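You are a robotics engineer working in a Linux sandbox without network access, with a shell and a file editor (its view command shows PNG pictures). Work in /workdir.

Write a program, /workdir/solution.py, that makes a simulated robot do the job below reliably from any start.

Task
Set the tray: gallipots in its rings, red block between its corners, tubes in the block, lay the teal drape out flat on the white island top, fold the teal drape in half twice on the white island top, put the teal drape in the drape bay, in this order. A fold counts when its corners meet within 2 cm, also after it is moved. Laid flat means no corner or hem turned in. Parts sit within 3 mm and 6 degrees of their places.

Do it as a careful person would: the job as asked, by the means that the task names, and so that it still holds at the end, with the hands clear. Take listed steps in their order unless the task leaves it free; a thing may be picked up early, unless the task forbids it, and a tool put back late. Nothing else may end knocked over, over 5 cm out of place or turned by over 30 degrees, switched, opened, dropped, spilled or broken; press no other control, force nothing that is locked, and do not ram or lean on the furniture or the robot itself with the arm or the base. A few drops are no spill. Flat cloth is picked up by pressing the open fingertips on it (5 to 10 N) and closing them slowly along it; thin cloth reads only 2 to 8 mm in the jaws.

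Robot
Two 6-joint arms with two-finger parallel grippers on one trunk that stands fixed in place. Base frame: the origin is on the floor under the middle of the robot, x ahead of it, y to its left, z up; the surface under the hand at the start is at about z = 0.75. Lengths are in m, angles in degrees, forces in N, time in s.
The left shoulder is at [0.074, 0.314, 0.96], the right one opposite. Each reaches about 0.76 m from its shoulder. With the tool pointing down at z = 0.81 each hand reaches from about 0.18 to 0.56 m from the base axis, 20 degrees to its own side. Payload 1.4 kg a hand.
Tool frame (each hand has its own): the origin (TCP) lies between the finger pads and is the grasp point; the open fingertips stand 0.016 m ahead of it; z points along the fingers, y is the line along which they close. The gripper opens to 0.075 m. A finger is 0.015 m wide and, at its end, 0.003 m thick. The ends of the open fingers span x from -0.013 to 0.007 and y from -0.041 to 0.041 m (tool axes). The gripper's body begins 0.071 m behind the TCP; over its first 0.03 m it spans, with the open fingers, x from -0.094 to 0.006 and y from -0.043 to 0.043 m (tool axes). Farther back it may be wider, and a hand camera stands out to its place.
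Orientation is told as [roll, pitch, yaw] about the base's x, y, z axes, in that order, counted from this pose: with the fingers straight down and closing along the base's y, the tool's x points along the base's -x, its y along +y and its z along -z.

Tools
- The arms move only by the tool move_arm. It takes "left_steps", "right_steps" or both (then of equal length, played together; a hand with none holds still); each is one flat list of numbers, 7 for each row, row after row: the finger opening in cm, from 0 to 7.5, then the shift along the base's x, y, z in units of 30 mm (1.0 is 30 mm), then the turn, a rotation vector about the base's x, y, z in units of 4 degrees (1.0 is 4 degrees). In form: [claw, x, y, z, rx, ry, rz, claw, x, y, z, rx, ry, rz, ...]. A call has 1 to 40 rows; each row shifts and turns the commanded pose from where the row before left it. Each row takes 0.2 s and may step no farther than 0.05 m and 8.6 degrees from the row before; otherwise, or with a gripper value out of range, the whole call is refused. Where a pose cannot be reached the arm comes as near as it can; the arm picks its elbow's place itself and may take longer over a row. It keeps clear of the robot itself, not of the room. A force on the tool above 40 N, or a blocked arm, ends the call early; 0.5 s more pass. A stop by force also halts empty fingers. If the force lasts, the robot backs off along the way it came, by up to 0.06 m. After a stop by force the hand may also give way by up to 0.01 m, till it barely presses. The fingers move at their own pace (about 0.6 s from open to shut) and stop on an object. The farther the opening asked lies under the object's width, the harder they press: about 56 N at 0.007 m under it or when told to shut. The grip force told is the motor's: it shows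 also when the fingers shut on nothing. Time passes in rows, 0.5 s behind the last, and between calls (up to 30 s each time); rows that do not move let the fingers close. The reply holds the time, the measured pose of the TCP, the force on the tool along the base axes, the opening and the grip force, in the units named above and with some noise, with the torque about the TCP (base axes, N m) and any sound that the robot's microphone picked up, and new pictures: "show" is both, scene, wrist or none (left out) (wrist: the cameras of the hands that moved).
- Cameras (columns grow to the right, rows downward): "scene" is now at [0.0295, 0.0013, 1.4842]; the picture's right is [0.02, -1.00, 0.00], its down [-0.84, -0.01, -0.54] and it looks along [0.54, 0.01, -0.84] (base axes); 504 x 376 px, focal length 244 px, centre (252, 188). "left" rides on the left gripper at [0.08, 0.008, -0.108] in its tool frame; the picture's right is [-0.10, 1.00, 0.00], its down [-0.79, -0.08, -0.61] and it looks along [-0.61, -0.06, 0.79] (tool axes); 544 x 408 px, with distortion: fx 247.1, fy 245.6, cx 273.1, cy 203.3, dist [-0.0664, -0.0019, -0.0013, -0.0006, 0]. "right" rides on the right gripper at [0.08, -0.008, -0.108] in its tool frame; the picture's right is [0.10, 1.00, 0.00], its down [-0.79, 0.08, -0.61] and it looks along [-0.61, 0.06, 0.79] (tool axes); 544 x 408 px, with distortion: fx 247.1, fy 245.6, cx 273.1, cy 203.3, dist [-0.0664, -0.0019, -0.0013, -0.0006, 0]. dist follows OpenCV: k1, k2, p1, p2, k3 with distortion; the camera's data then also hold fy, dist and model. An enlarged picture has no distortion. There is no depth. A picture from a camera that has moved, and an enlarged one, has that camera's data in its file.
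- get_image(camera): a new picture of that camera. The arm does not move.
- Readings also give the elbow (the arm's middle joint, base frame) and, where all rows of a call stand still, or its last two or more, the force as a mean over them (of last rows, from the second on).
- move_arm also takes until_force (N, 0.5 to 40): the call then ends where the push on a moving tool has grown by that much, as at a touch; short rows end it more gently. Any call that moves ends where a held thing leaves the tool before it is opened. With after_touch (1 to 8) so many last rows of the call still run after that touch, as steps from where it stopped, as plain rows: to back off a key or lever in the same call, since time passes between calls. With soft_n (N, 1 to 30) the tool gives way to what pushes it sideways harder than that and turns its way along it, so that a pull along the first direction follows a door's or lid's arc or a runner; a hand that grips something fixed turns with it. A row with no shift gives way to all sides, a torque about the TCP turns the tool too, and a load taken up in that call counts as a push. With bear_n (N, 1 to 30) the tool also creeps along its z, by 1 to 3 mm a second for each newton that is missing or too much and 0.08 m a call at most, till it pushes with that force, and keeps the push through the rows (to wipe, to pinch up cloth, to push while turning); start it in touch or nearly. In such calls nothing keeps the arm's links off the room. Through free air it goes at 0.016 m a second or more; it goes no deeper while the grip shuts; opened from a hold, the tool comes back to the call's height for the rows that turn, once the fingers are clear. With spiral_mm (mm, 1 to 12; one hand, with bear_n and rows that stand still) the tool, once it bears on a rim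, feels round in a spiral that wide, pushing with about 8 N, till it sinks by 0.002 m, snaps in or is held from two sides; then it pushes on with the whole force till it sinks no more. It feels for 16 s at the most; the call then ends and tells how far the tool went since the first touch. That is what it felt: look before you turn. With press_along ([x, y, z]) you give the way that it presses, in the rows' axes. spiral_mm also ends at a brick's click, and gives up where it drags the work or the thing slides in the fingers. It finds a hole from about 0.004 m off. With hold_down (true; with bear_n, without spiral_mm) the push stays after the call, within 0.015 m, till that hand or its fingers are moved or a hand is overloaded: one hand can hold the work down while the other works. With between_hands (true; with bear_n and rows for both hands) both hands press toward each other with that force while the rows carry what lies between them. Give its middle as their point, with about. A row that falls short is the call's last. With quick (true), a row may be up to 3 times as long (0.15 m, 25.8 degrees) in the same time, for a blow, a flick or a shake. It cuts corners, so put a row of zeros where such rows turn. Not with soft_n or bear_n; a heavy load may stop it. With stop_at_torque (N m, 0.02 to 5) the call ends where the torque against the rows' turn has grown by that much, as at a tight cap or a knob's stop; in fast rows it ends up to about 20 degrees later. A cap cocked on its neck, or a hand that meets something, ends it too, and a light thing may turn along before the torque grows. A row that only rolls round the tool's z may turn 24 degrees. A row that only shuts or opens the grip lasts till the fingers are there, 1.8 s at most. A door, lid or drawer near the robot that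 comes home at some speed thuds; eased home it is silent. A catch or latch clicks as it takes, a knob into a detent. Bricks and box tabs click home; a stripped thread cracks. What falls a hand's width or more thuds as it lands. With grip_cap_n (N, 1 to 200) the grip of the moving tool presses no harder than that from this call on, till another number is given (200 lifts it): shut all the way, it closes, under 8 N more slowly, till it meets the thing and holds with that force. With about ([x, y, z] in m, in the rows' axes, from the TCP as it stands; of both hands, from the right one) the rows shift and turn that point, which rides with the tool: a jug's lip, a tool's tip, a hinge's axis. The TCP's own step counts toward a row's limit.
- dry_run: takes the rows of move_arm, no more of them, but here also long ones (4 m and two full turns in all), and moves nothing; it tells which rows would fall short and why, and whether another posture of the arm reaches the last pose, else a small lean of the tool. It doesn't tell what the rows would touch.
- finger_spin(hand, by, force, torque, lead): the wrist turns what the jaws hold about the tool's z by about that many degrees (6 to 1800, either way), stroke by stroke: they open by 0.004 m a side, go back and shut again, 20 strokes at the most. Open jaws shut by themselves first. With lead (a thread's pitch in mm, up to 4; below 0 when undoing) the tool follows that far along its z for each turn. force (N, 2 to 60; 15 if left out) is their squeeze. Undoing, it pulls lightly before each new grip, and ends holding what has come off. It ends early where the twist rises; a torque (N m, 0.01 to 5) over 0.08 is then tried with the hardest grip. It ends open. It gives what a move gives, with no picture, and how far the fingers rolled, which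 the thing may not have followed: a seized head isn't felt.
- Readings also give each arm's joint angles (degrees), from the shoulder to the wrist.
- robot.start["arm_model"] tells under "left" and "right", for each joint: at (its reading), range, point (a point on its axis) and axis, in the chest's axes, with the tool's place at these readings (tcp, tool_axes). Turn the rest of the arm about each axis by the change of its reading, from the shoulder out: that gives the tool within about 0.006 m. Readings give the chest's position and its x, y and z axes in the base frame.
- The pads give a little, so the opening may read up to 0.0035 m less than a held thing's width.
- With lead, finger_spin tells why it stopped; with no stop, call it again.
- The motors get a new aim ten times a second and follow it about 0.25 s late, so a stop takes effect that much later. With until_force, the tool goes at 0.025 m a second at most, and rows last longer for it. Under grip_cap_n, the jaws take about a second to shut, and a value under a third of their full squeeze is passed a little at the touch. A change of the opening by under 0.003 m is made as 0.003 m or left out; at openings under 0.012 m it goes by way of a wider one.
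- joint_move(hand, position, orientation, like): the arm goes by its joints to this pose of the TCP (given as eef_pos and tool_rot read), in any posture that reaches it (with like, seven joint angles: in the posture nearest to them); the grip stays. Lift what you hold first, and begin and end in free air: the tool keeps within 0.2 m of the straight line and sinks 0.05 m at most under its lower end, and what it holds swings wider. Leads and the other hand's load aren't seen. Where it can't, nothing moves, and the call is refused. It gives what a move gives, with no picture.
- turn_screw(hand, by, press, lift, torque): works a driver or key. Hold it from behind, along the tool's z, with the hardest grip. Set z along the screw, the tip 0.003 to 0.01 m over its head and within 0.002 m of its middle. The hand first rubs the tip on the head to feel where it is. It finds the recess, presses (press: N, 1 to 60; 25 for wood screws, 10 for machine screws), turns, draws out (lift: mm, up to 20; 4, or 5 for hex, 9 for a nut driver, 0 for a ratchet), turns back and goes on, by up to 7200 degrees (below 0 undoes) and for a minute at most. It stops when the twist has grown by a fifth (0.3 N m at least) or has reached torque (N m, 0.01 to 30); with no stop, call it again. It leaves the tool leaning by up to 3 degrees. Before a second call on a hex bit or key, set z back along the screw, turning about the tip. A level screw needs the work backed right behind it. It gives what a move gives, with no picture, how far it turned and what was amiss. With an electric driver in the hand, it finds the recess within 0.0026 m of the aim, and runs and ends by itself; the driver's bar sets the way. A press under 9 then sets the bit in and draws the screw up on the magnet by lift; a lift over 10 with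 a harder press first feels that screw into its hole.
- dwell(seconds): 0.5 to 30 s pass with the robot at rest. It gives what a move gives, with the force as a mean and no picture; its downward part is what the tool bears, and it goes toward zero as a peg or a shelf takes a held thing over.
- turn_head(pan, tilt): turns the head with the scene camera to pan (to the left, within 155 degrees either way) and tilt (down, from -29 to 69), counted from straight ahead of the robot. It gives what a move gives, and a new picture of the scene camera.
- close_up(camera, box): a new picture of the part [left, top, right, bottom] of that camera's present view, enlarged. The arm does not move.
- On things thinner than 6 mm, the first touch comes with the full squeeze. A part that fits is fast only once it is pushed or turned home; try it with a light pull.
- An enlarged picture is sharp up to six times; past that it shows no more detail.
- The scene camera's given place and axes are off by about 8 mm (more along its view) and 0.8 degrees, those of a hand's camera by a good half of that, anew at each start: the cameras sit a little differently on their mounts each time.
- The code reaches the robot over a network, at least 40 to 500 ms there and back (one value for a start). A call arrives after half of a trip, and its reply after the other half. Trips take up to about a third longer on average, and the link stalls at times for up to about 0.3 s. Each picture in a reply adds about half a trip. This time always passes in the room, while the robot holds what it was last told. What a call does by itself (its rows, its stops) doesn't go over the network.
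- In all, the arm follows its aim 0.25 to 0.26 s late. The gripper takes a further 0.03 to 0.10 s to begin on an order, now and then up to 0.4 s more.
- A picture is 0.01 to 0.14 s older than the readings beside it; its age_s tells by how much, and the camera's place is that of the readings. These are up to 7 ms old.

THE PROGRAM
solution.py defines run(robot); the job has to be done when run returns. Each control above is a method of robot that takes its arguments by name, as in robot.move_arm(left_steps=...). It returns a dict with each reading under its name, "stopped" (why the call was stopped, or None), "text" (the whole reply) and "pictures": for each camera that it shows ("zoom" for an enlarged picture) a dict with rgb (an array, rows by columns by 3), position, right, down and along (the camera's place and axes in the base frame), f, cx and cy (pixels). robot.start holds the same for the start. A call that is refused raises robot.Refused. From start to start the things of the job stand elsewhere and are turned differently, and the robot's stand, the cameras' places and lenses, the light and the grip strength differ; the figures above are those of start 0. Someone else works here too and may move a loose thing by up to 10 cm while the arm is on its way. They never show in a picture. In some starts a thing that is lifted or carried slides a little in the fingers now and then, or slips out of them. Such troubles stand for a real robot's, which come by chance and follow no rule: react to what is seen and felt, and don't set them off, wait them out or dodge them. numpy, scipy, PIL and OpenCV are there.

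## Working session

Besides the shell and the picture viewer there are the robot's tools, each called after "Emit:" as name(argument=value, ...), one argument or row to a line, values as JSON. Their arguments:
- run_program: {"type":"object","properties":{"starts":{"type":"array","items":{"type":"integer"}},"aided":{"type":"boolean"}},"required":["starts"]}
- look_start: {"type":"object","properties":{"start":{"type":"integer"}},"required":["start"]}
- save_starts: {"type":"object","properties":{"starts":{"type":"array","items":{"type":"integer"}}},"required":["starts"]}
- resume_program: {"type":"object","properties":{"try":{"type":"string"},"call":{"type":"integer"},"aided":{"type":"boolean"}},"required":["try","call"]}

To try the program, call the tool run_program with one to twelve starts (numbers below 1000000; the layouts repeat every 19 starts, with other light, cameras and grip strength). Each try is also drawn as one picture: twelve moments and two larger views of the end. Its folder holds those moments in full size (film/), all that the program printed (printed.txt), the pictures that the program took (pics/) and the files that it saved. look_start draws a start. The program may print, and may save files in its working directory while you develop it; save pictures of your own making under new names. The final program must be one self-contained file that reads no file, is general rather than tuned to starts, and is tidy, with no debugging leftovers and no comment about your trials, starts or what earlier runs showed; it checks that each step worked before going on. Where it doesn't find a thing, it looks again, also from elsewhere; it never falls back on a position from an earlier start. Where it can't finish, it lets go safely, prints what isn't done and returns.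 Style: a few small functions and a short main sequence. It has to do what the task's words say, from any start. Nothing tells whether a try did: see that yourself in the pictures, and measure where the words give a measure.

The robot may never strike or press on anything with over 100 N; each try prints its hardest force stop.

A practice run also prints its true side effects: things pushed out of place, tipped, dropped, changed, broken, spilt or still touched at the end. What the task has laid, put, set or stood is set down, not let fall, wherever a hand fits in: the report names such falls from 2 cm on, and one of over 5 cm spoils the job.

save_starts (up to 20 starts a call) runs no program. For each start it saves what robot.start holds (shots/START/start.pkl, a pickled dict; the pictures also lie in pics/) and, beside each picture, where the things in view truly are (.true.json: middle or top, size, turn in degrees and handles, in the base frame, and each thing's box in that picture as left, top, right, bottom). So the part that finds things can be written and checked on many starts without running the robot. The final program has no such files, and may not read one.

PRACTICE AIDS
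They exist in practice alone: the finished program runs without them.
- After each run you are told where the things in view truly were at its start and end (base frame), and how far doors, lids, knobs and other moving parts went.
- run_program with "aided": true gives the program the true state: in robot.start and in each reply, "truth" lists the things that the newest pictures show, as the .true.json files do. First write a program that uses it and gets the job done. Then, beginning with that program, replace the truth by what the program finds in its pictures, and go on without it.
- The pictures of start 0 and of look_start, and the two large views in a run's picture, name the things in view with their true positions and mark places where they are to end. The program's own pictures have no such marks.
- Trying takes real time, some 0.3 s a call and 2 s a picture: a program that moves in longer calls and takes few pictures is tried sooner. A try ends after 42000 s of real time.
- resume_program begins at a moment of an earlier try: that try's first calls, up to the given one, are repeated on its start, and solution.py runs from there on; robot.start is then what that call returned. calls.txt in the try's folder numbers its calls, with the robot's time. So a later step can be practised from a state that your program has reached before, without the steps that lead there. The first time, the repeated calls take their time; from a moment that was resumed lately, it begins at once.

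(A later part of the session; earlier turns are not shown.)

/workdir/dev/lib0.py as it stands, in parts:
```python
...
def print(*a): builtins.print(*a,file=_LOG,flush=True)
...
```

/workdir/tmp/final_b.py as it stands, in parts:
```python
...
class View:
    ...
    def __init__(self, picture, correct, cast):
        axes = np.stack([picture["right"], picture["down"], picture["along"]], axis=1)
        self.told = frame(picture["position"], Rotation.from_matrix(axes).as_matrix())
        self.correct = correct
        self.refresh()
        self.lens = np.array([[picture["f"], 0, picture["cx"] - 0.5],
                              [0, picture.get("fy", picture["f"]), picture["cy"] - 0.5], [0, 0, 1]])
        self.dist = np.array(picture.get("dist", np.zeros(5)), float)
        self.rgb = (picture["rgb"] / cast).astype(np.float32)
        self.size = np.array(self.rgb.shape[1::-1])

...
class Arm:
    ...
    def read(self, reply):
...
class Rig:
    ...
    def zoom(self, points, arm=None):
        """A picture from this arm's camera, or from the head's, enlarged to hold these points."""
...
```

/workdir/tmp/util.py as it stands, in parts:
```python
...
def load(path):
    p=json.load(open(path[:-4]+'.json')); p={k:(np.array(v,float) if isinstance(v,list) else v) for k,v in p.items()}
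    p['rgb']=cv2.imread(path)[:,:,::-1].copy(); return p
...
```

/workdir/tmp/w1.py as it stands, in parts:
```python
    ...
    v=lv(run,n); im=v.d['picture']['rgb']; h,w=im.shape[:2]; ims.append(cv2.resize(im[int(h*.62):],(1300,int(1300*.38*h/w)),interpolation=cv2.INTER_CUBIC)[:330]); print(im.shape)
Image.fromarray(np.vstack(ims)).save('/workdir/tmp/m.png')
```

```bash
cd /workdir && cat > tmp/fp.py <<'EOF'
# fp.py RUN_START mode cols scale [from to]: pictures of a final-build run; mode h = head zooms, w = wrist
import sys,glob,json,cv2,numpy as np
def tile(ims,cols,out='/workdir/tmp/m.png'):
    h=max(i.shape[0] for i in ims); w=max(i.shape[1] for i in ims); rows=-(-len(ims)//cols)
    M=np.zeros((rows*h,cols*w,3),np.uint8)
    for k,im in enumerate(ims):
        r,c=divmod(k,cols); M[r*h:r*h+im.shape[0],c*w:c*w+im.shape[1]]=im
    cv2.imwrite(out,M)
run=sys.argv[1].replace('_','_start'); mode=sys.argv[2]; cols=int(sys.argv[3]); W=int(sys.argv[4])
lo,hi=(int(sys.argv[5]),int(sys.argv[6])) if len(sys.argv)>5 else (0,9999)
ims=[]
for f in sorted(glob.glob(f'/workdir/runs/{run}/pics/*.png')):
    n=int(f.split('/')[-1][:3])
    if not lo<=n<=hi: continue
    j=json.load(open(f[:-3]+'json')); head=j['position'][2]>1.35
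    if (mode=='h' and head and 'zoom' in f) or (mode=='w' and not head) or mode=='a':
        im=cv2.imread(f); s=W/max(im.shape[1],im.shape[0]*4/3); im=cv2.resize(im,None,fx=s,fy=s,interpolation=cv2.INTER_AREA); cv2.putText(im,f.split('/')[-1][:-4],(3,12),0,0.42,(0,0,255)); ims.append(im)
print(len(ims)); tile(ims,cols)
EOF
python3 tmp/fp.py 163_199 h 5 330 200 999; tail -5 runs/163_start199/calls.txt | cut -c1-150
```

```text
13
423 645.5 s close_up
424 646.4 s move_arm
425 647.2 s move_arm
426 648.1 s move_arm
427 648.9 s move_arm
```

View /workdir/tmp/m.png

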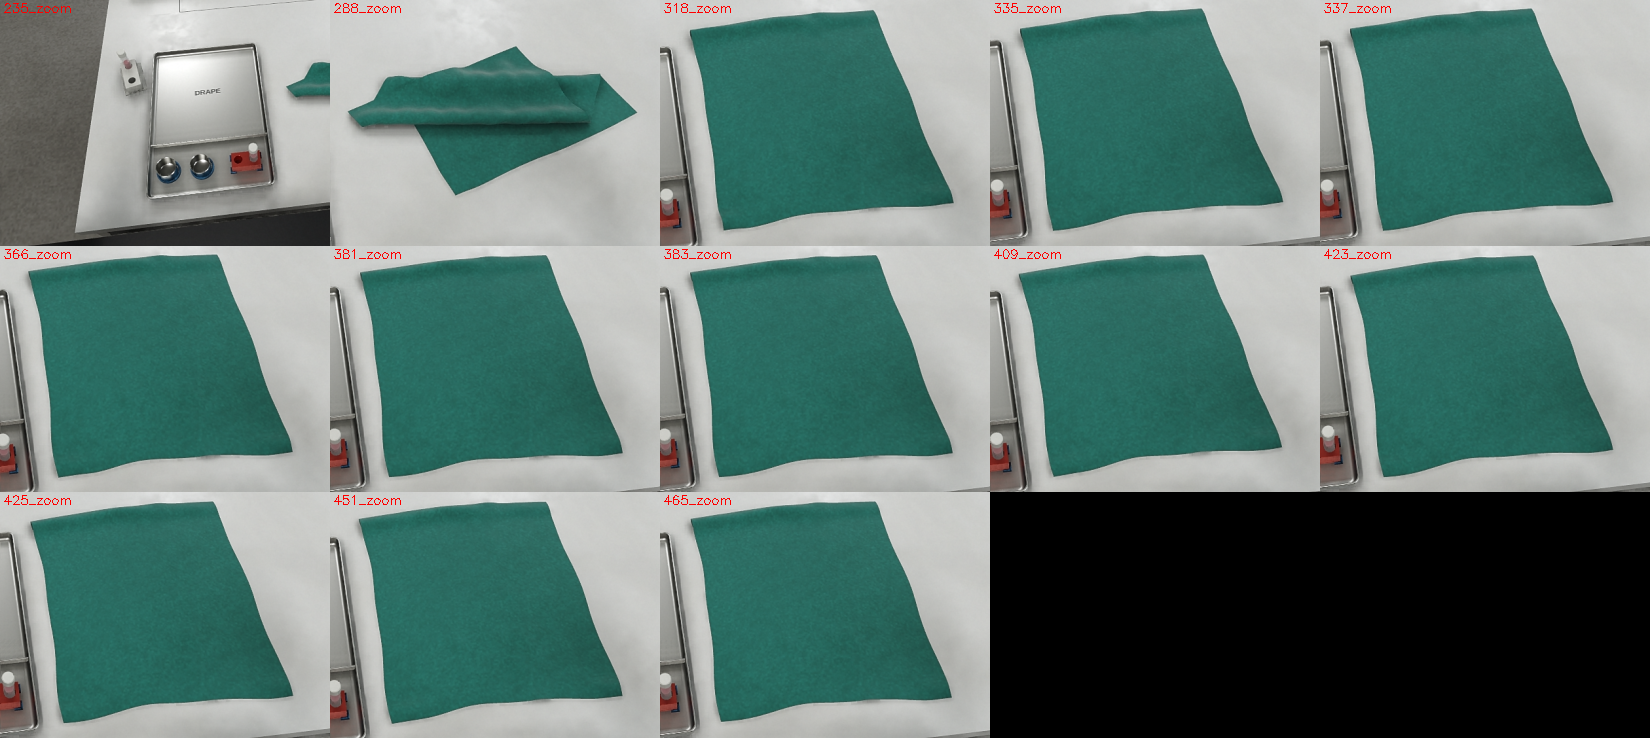

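```bash
cd /workdir; grep -n -A22 "^def hang" dev/dbg.py; grep -h "hang" runs/16[0-2]_start*/log.txt | head -50
```

```text
NOTE key hang [420, 426] C [37, -20, 58] D [1, -13, 37]
NOTE mark [482, -247] overhang 22 bias [0, -1]
NOTE mark [481, -253] overhang 22 bias [0, 10]
NOTE key hang [416, 420] C [37, -18, 53] D [-8, -15, 36]
NOTE mark [481, -263] overhang 28 bias [0, 10]
NOTE mark [482, -263] overhang 28 bias [0, 12]
NOTE mark [474, -268] overhang 25 bias [5, -6]
NOTE mark [474, -268] overhang 25 bias [5, 0]
NOTE key hang [418, 424] C [37, -4, 56] D [-3, -6, 49]
NOTE mark [463, -313] overhang 27 bias [0, 0]
NOTE mark [464, -313] overhang 27 bias [0, 0]
NOTE mark [469, -313] overhang 17 bias [6, -12]
NOTE mark [468, -313] overhang 17 bias [6, -12]
NOTE key hang [412, 414] C [43, -10, 47] D [17, -9, 34]
NOTE mark [458, -279] overhang 15 bias [0, -10]
NOTE mark [459, -279] overhang 15 bias [0, -9]
NOTE mark [464, -280] overhang 11 bias [6, -15]
NOTE mark [464, -280] overhang 11 bias [6, -17]
NOTE mark [474, -281] overhang 12 bias [11, -16]
NOTE key hang [420, 416] C [32, -11, 50] D [-15, -10, 37]
NOTE mark [431, -282] overhang 21 bias [-1, -12]
NOTE key hang [421, 416] C [51, -2, 42] D [-4, 5, 40]
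NOTE mark [468, -310] overhang 17 bias [-1, -13]
NOTE mark [469, -308] overhang 17 bias [-1, -11]
NOTE key hang [417, 421] C [20, -7, 53] D [-1, -3, 48]
NOTE mark [458, -290] overhang 20 bias [0, -3]
NOTE mark [458, -290] overhang 20 bias [0, -1]
NOTE key hang [432, 416] C [13, 21, 38] D [7, 26, 62]
NOTE mark [456, -318] overhang 17 bias [0, -1]
NOTE mark [456, -318] overhang 17 bias [0, 1]
NOTE key hang [424, 421] C [23, -16, 54] D [-17, -10, 42]
NOTE key hang [417, 420] C [24, -19, 48] D [-8, -22, 55]
NOTE mark [467, -313] overhang 21 bias [-1, -14]
NOTE mark [439, -343] overhang 22 bias [-8, -25]
NOTE key hang [415, 421] C [23, -10, 41] D [1, -7, 31]
NOTE mark [468, -293] overhang 23 bias [0, -3]
NOTE mark [468, -293] overhang 23 bias [0, -2]
NOTE key hang [415, 416] C [37, 5, 38] D [20, 9, 46]
NOTE mark [452, -298] overhang 28 bias [-1, -15]
NOTE key hang [411, 422] C [33, -20, 56] D [19, -13, 37]
NOTE mark [481, -264] overhang 25 bias [1, -20]
NOTE mark [475, -244] overhang 25 bias [-1, 21]
NOTE key hang [421, 414] C [38, -5, 47] D [-1, -3, 38]
NOTE mark [456, -280] overhang 20
NOTE mark [468, -279] overhang 19
NOTE key hang [418, 422] C [40, -13, 55] D [1, -14, 38]
NOTE mark [459, -266] overhang 19
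NOTE mark [472, -265] overhang 20
NOTE key hang [426, 420] C [37, 8, 52] D [3, 8, 58]
NOTE mark [446, -281] overhang 25
```

View /workdir/runs/163_start199/film.png

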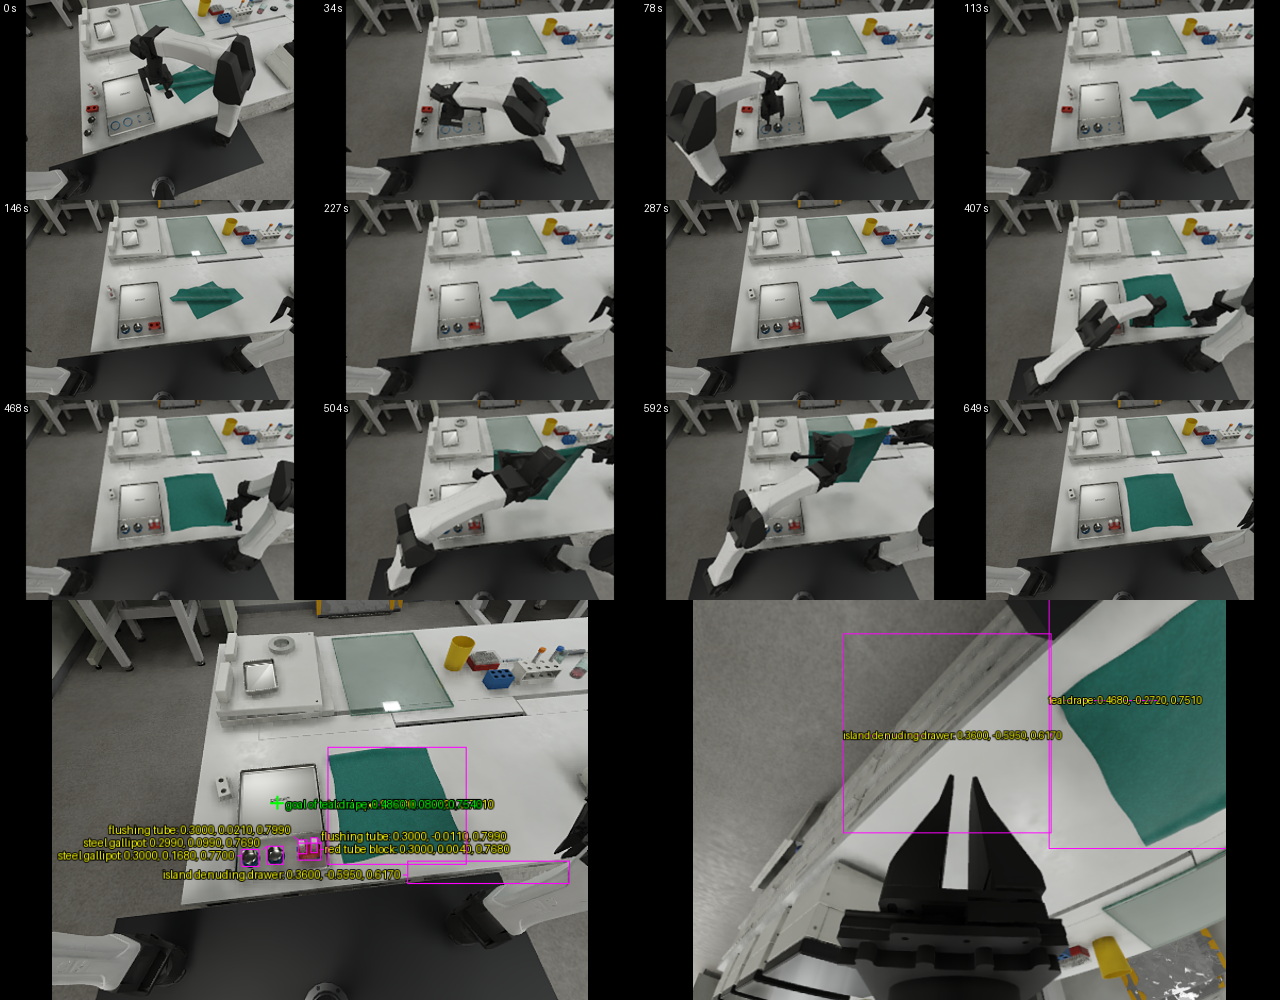

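```bash
cd /workdir && cat > tmp/fq.py <<'EOF'
# fq.py cols W k RUN_START...: the last k head zooms of final-build runs
import sys,glob,json,cv2,numpy as np
exec(open('/workdir/tmp/fp.py').read().split("run=sys")[0])
cols,W,k=map(int,sys.argv[1:4]); ims=[]
for a in sys.argv[4:]:
    run=a.replace('_','_start'); L=[]
    for f in sorted(glob.glob(f'/workdir/runs/{run}/pics/*zoom.png')):
        if json.load(open(f[:-3]+'json'))['position'][2]>1.35: L.append(f)
    for f in L[-k:]:
        im=cv2.imread(f); s=W/max(im.shape[1],im.shape[0]*4/3); im=cv2.resize(im,None,fx=s,fy=s,interpolation=cv2.INTER_AREA); cv2.putText(im,a+' '+f.split('/')[-1][:3],(3,12),0,0.42,(0,0,255)); ims.append(im)
tile(ims,cols)
EOF
python3 tmp/fq.py 5 360 5 163_201 163_203 163_204 163_205 163_198
```

```text
(no output)
```

View /workdir/tmp/m.png

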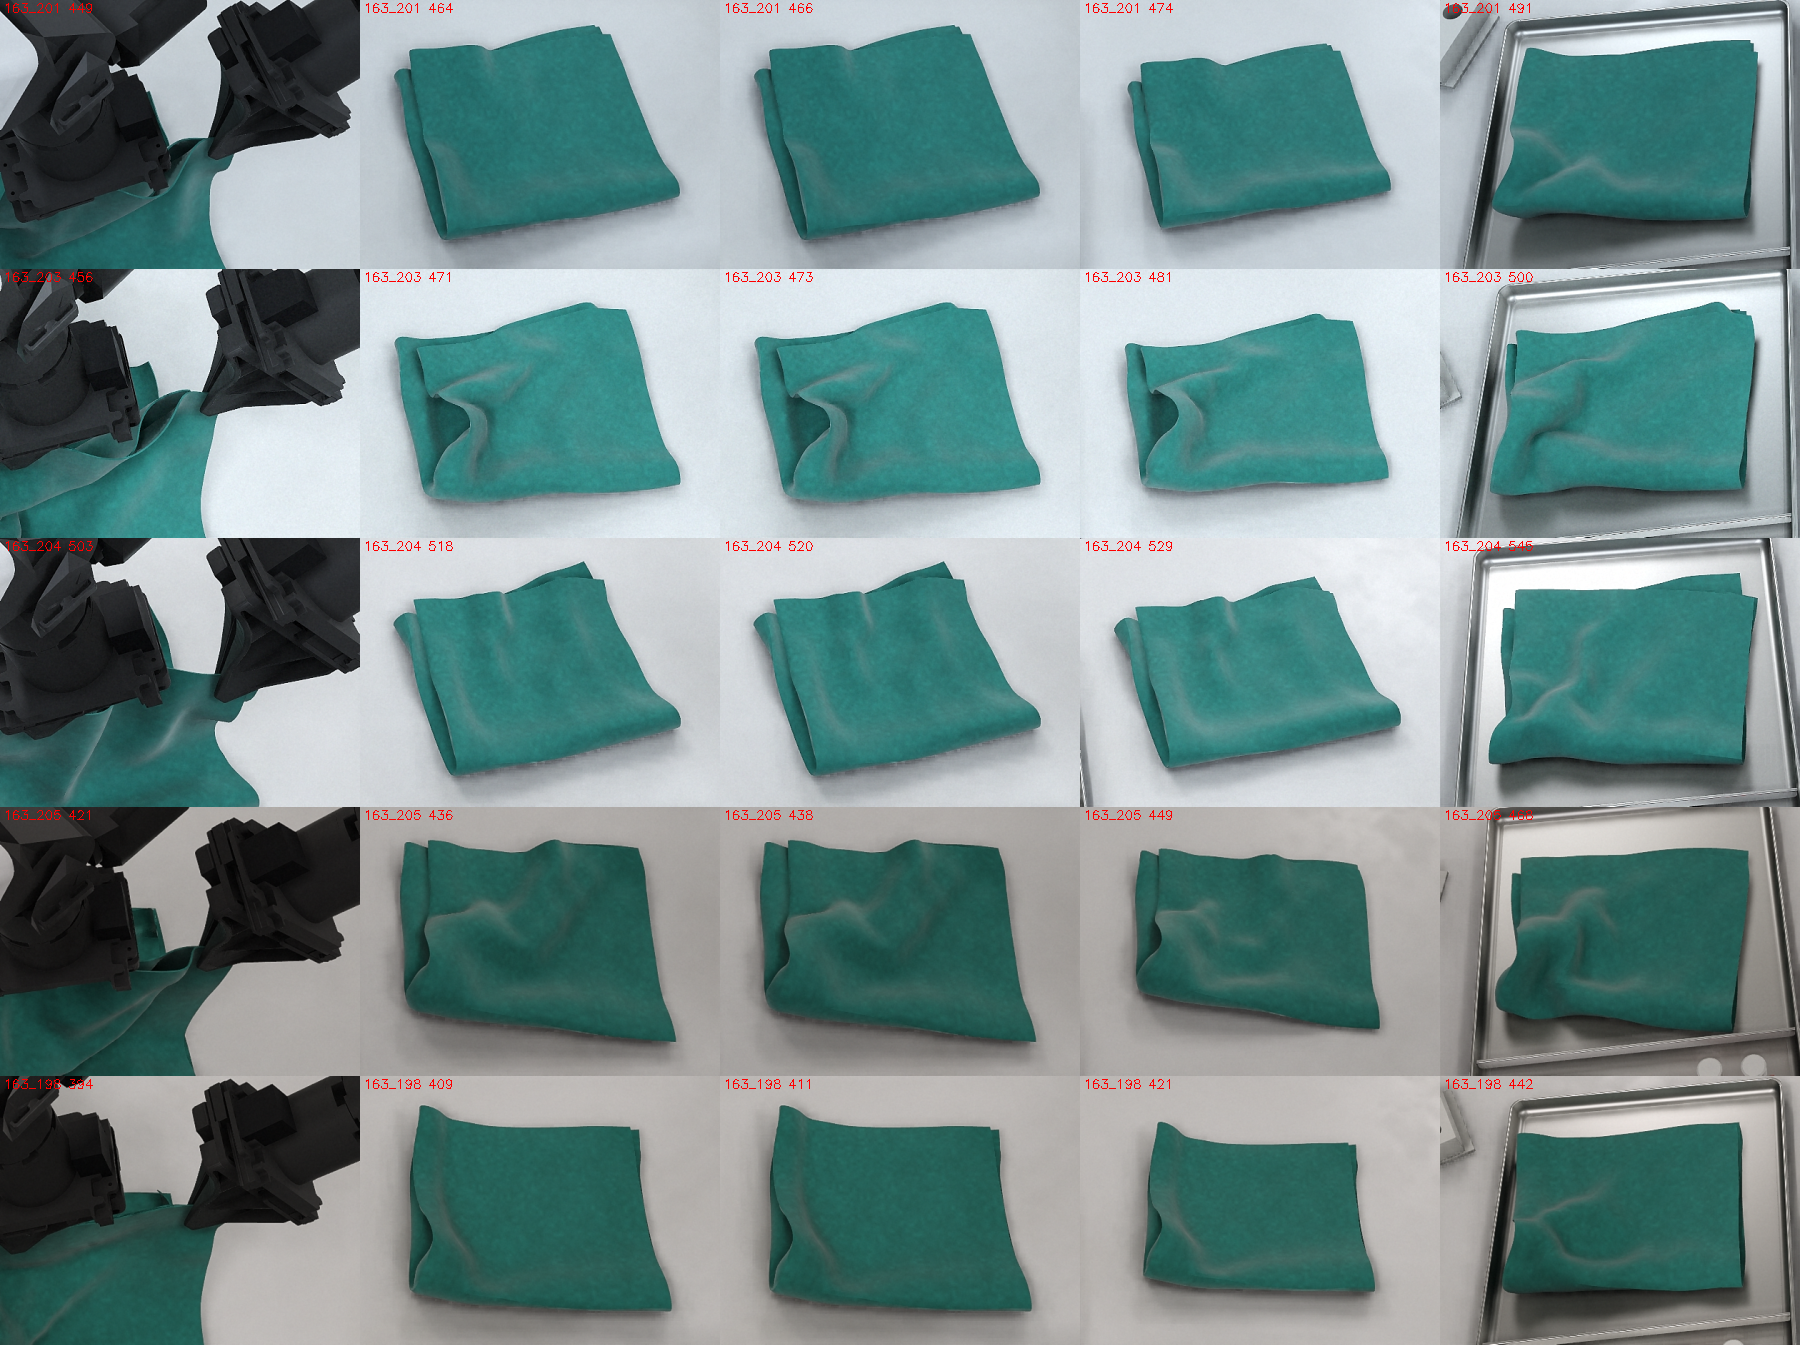

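```bash
cd /workdir && cat > tmp/fr.py <<'EOF'
# fr.py RUN: right wrist pictures at the landings of final-build runs
import sys,glob,json,cv2,numpy as np
exec(open('/workdir/tmp/fp.py').read().split("run=sys")[0])
ims=[]
for d in sorted(glob.glob(f'/workdir/runs/{sys.argv[1]}_start*')):
    fs=sorted(glob.glob(d+'/pics/*.png')); J=[json.load(open(f[:-3]+'json')) for f in fs]
    hz=[i for i,(f,j) in enumerate(zip(fs,J)) if 'zoom' in f and j['position'][2]>1.35]
    k=hz[-4]
    w=[i for i in range(k) if J[i]['position'][2]<1.35][-1]
    n=sum(1 for i in hz if i<k and J[i-1]['position'][2]<1.35 and i>k-70)
    im=cv2.imread(fs[w])[::-1,::-1].copy(); im=cv2.resize(im,None,fx=.8,fy=.8); cv2.putText(im,d[-3:]+' '+fs[w].split('/')[-1]+f' n{n}',(3,12),0,0.5,(0,0,255)); ims.append(im)
tile(ims,4)
EOF
python3 tmp/fr.py 163
```

```text
(no output)
```

View /workdir/tmp/m.png

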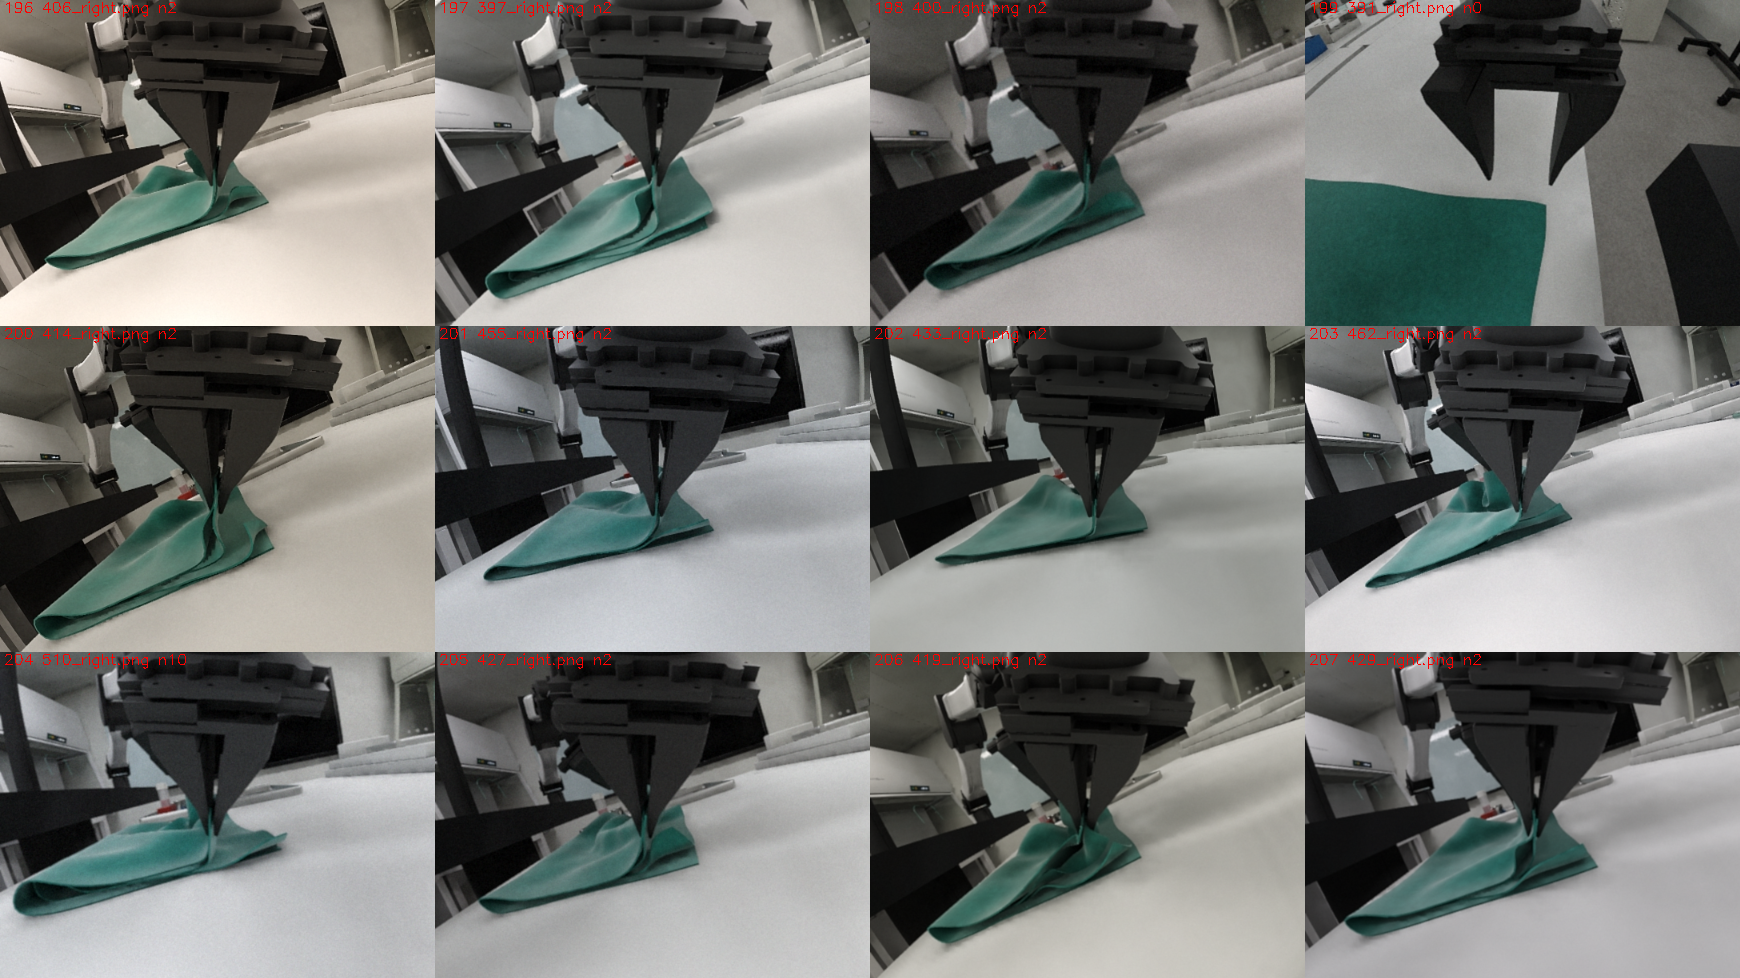

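```bash
cd /workdir && python3 - <<'EOF'
import sys,glob,json,cv2,numpy as np
exec(open('/workdir/tmp/fp.py').read().split("run=sys")[0])
ims=[]
for f in sorted(glob.glob('runs/163_start204/pics/*.png')):
    n=int(f.split('/')[-1][:3])
    if 425<=n<=512 and ('right' in f or 'zoom' in f):
        im=cv2.imread(f)
        if 'right' in f: im=im[::-1,::-1].copy()
        s=300/max(im.shape[1],im.shape[0]*4/3); im=cv2.resize(im,None,fx=s,fy=s,interpolation=cv2.INTER_AREA); cv2.putText(im,f.split('/')[-1][:-4],(3,12),0,0.42,(0,0,255)); ims.append(im)
ims=ims[-30:]
tile(ims,6)
EOF
```

```text
(no output)
```

View /workdir/tmp/m.png

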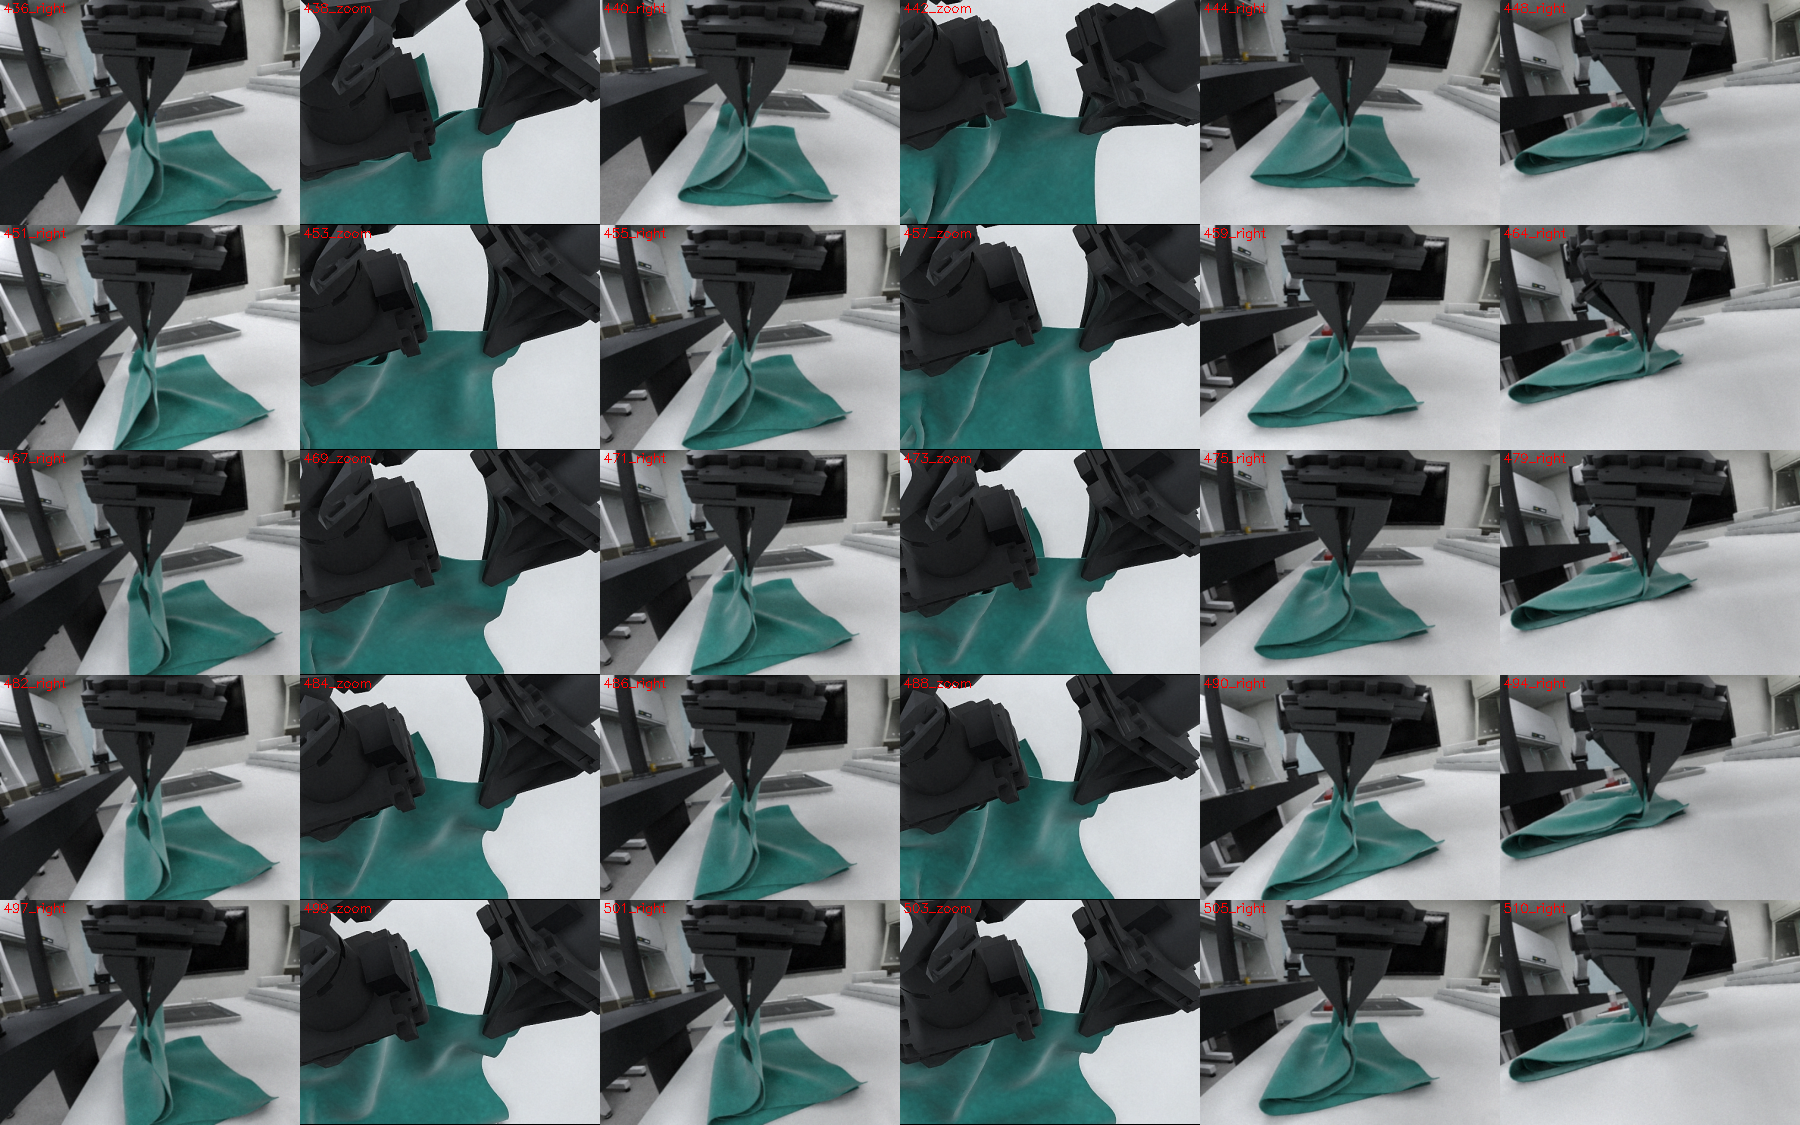

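```bash
cd /workdir && cat tmp/z8.py tmp/st.py; grep -n -A32 "^class View" dev/p1_base.py; grep -h -E "key|PEEKG" runs/162_start181/log.txt | cut -c1-170 | tail -22; grep -n -A14 "^def pairs" dev/dbg.py; grep -n -A14 "^def note_release" dev/dbg.py
```

```text
exec(open('/workdir/tmp/dev.py').read())
import re,warnings; warnings.simplefilter('ignore')
def log(*a): pass
tr=lambda v:np.array(v.d['truth']['teal drape'][0]['own_corners'])[:,:3]
ims=[]
for d in sorted(sum((glob.glob(f'/workdir/runs/{r.replace("_","_start")}*') for r in sys.argv[1:]),[])):
    run=d.split('/')[-1]; T=open(d+'/log.txt').read()
    if 'NOTE fold_again' not in T: continue
    k=int(re.findall(r'#(\d+) get_image[^\n]*\nNOTE key home',T)[-1]); v=lv(run,k); tool=v.d['arms'][1]; tip=placed(tool,[0,0,.016])
    way=unit(level(tool[:3,1],0)); way*=np.sign(way[0]); al=np.cross(UP,way)
    p0=teal_outline(v); p=p0[apart(p0,tip+way*.026-al*.025)<.055]; p=p if len(p) else tip[None]; e=p[(p@(al-way/2)).argmin()]
    im=bgr(v); dots(im,v.project(p0),(255,0,0)) if len(p0) else 0; dots(im,v.project(p)); dots(im,v.project(e),(0,255,255),r=5)
    F=np.array(eval(re.findall(r'DRAPE (\[\[.*?\]\])',T[:T.index('NOTE fold_again')])[-1]))/1000; M=np.c_[way,al]*1000
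    c=tr(v); f=((F[1:3].mean(0)-F[[0,3]].mean(0))@M).round().astype(int); t=((c[1:3].mean(0)-c[[0,3]].mean(0))@M).round().astype(int)
    im=np.ascontiguousarray(im[60:408,72:472]); cv2.putText(im,f"{run[9:]}#{k} now {t} end {f} z{(tip[2]-TOP)*1000:.0f}",(3,14),0,0.5,(0,0,255)); ims.append(im)
    print(run,'now',t,'end',f,'z',round((tip[2]-TOP)*1000),'true z B',round(c[1,2]*1000-750),'pick',((e-tip)@M).round(),'lean',round(np.degrees(np.arcsin(tool[:3,2]@al))),'roll',round(np.degrees(np.arcsin(tool[2,1]))),'D moved',((F[3]-c[3])@M).round())
tile(ims,4)
import re,sys,glob,numpy as np
np.set_printoptions(precision=1,suppress=True,linewidth=200)
for key in ('fold_once','fold_again','key b'):
    X=[eval(m[-1]) for r in sys.argv[1:] for f in sorted(glob.glob(f'/workdir/runs/{r}_start*/log.txt')) if (m:=re.findall(rf'NOTE {key} (\[\[.*\]\])',open(f).read()))]
    X=np.array(X,float)
    if X.shape[1]==3: X=np.concatenate([X,X[:,1:2]-X[:,2:3]],1)
    print(key,len(X),'mean',*X.mean(0),'sd',*X.std(0)[:,:2])
103:class View:
104-    """A picture with its camera: `told` is the camera's pose as read, `pose` the corrected one."""
105-
106-    def __init__(self, picture, correct, cast):
107-        axes = np.stack([picture["right"], picture["down"], picture["along"]], axis=1)
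108-        self.told = frame(picture["position"], Rotation.from_matrix(axes).as_matrix())
109-        self.correct = correct
110-        self.refresh()
111-        self.lens = np.array([[picture["f"], 0, picture["cx"] - 0.5],
112-                              [0, picture.get("fy", picture["f"]), picture["cy"] - 0.5], [0, 0, 1]])
113-        self.dist = np.array(picture.get("dist", np.zeros(5)), float)
114-        self.rgb = (picture["rgb"] / cast).astype(np.float32)
115-        self.size = np.array(self.rgb.shape[1::-1])
116-
117-    def refresh(self):
118-        self.pose = self.correct(self.told)
119-
120-    @property
121-    def origin(self):
122-        return self.pose[:3, 3]
123-
124-    def project(self, points):
125-        local = placed(np.linalg.inv(self.pose), points)
126-        flat = local[..., :2] / np.maximum(local[..., 2:], 1e-3)
127-        x, y = np.moveaxis(np.clip(flat, -1.6, 1.6), -1, 0)
128-        k1, k2, p1, p2, k3 = self.dist
129-        r2 = x * x + y * y
130-        k = 1 + r2 * (k1 + r2 * (k2 + r2 * k3))
131-        bent = [x * k + 2 * p1 * x * y + p2 * (r2 + 2 * x * x), y * k + 2 * p2 * x * y + p1 * (r2 + 2 * y * y)]
132-        return np.stack(bent, axis=-1) * self.lens.diagonal()[:2] + self.lens[:2, 2]
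133-
134-    def local_rays(self, pixels):
135-        pixels = np.asarray(pixels, float).reshape(-1, 1, 2)
NOTE key hang [434, 419] C [20, 1, 51] D [6, 7, 53]
NOTE key blunt [0 0 0 0]
NOTE key gather l 0.0024 lean 30 [ 8. 10.]
NOTE key hem -9
NOTE key traced r 0.0024
NOTE key obstacle l 0.001 156
NOTE key hem 21
NOTE key clearance 0.022
NOTE key traced l 0.0024
NOTE key reach [36, 191, 127]
NOTE key felt l -2
NOTE key felt r 9
PEEKG 186
PEEKG 190
NOTE key home -8 bias [1, 6] off [1, 1, 2]
NOTE key p [[5, 0, 1], [7, 10, 3], [0, 7, 7]] max 12
NOTE key s [[6, 1, 1], [8, 10, 3], [1, 7, 7]] max 13
NOTE key gather l 0.0029 lean 36 [12. 12.]
NOTE key h [[6, 0, 2], [9, 9, 3], [0, 6, 5]] max 13
NOTE key c [[7, 3, 3], [11, 15, 3], [-2, 8, 6]] max 18
NOTE key bay [-108, -107] [101, 116]
NOTE key b [[6, 3, 3], [10, 15, 3], [-3, 8, 6]] max 18
```

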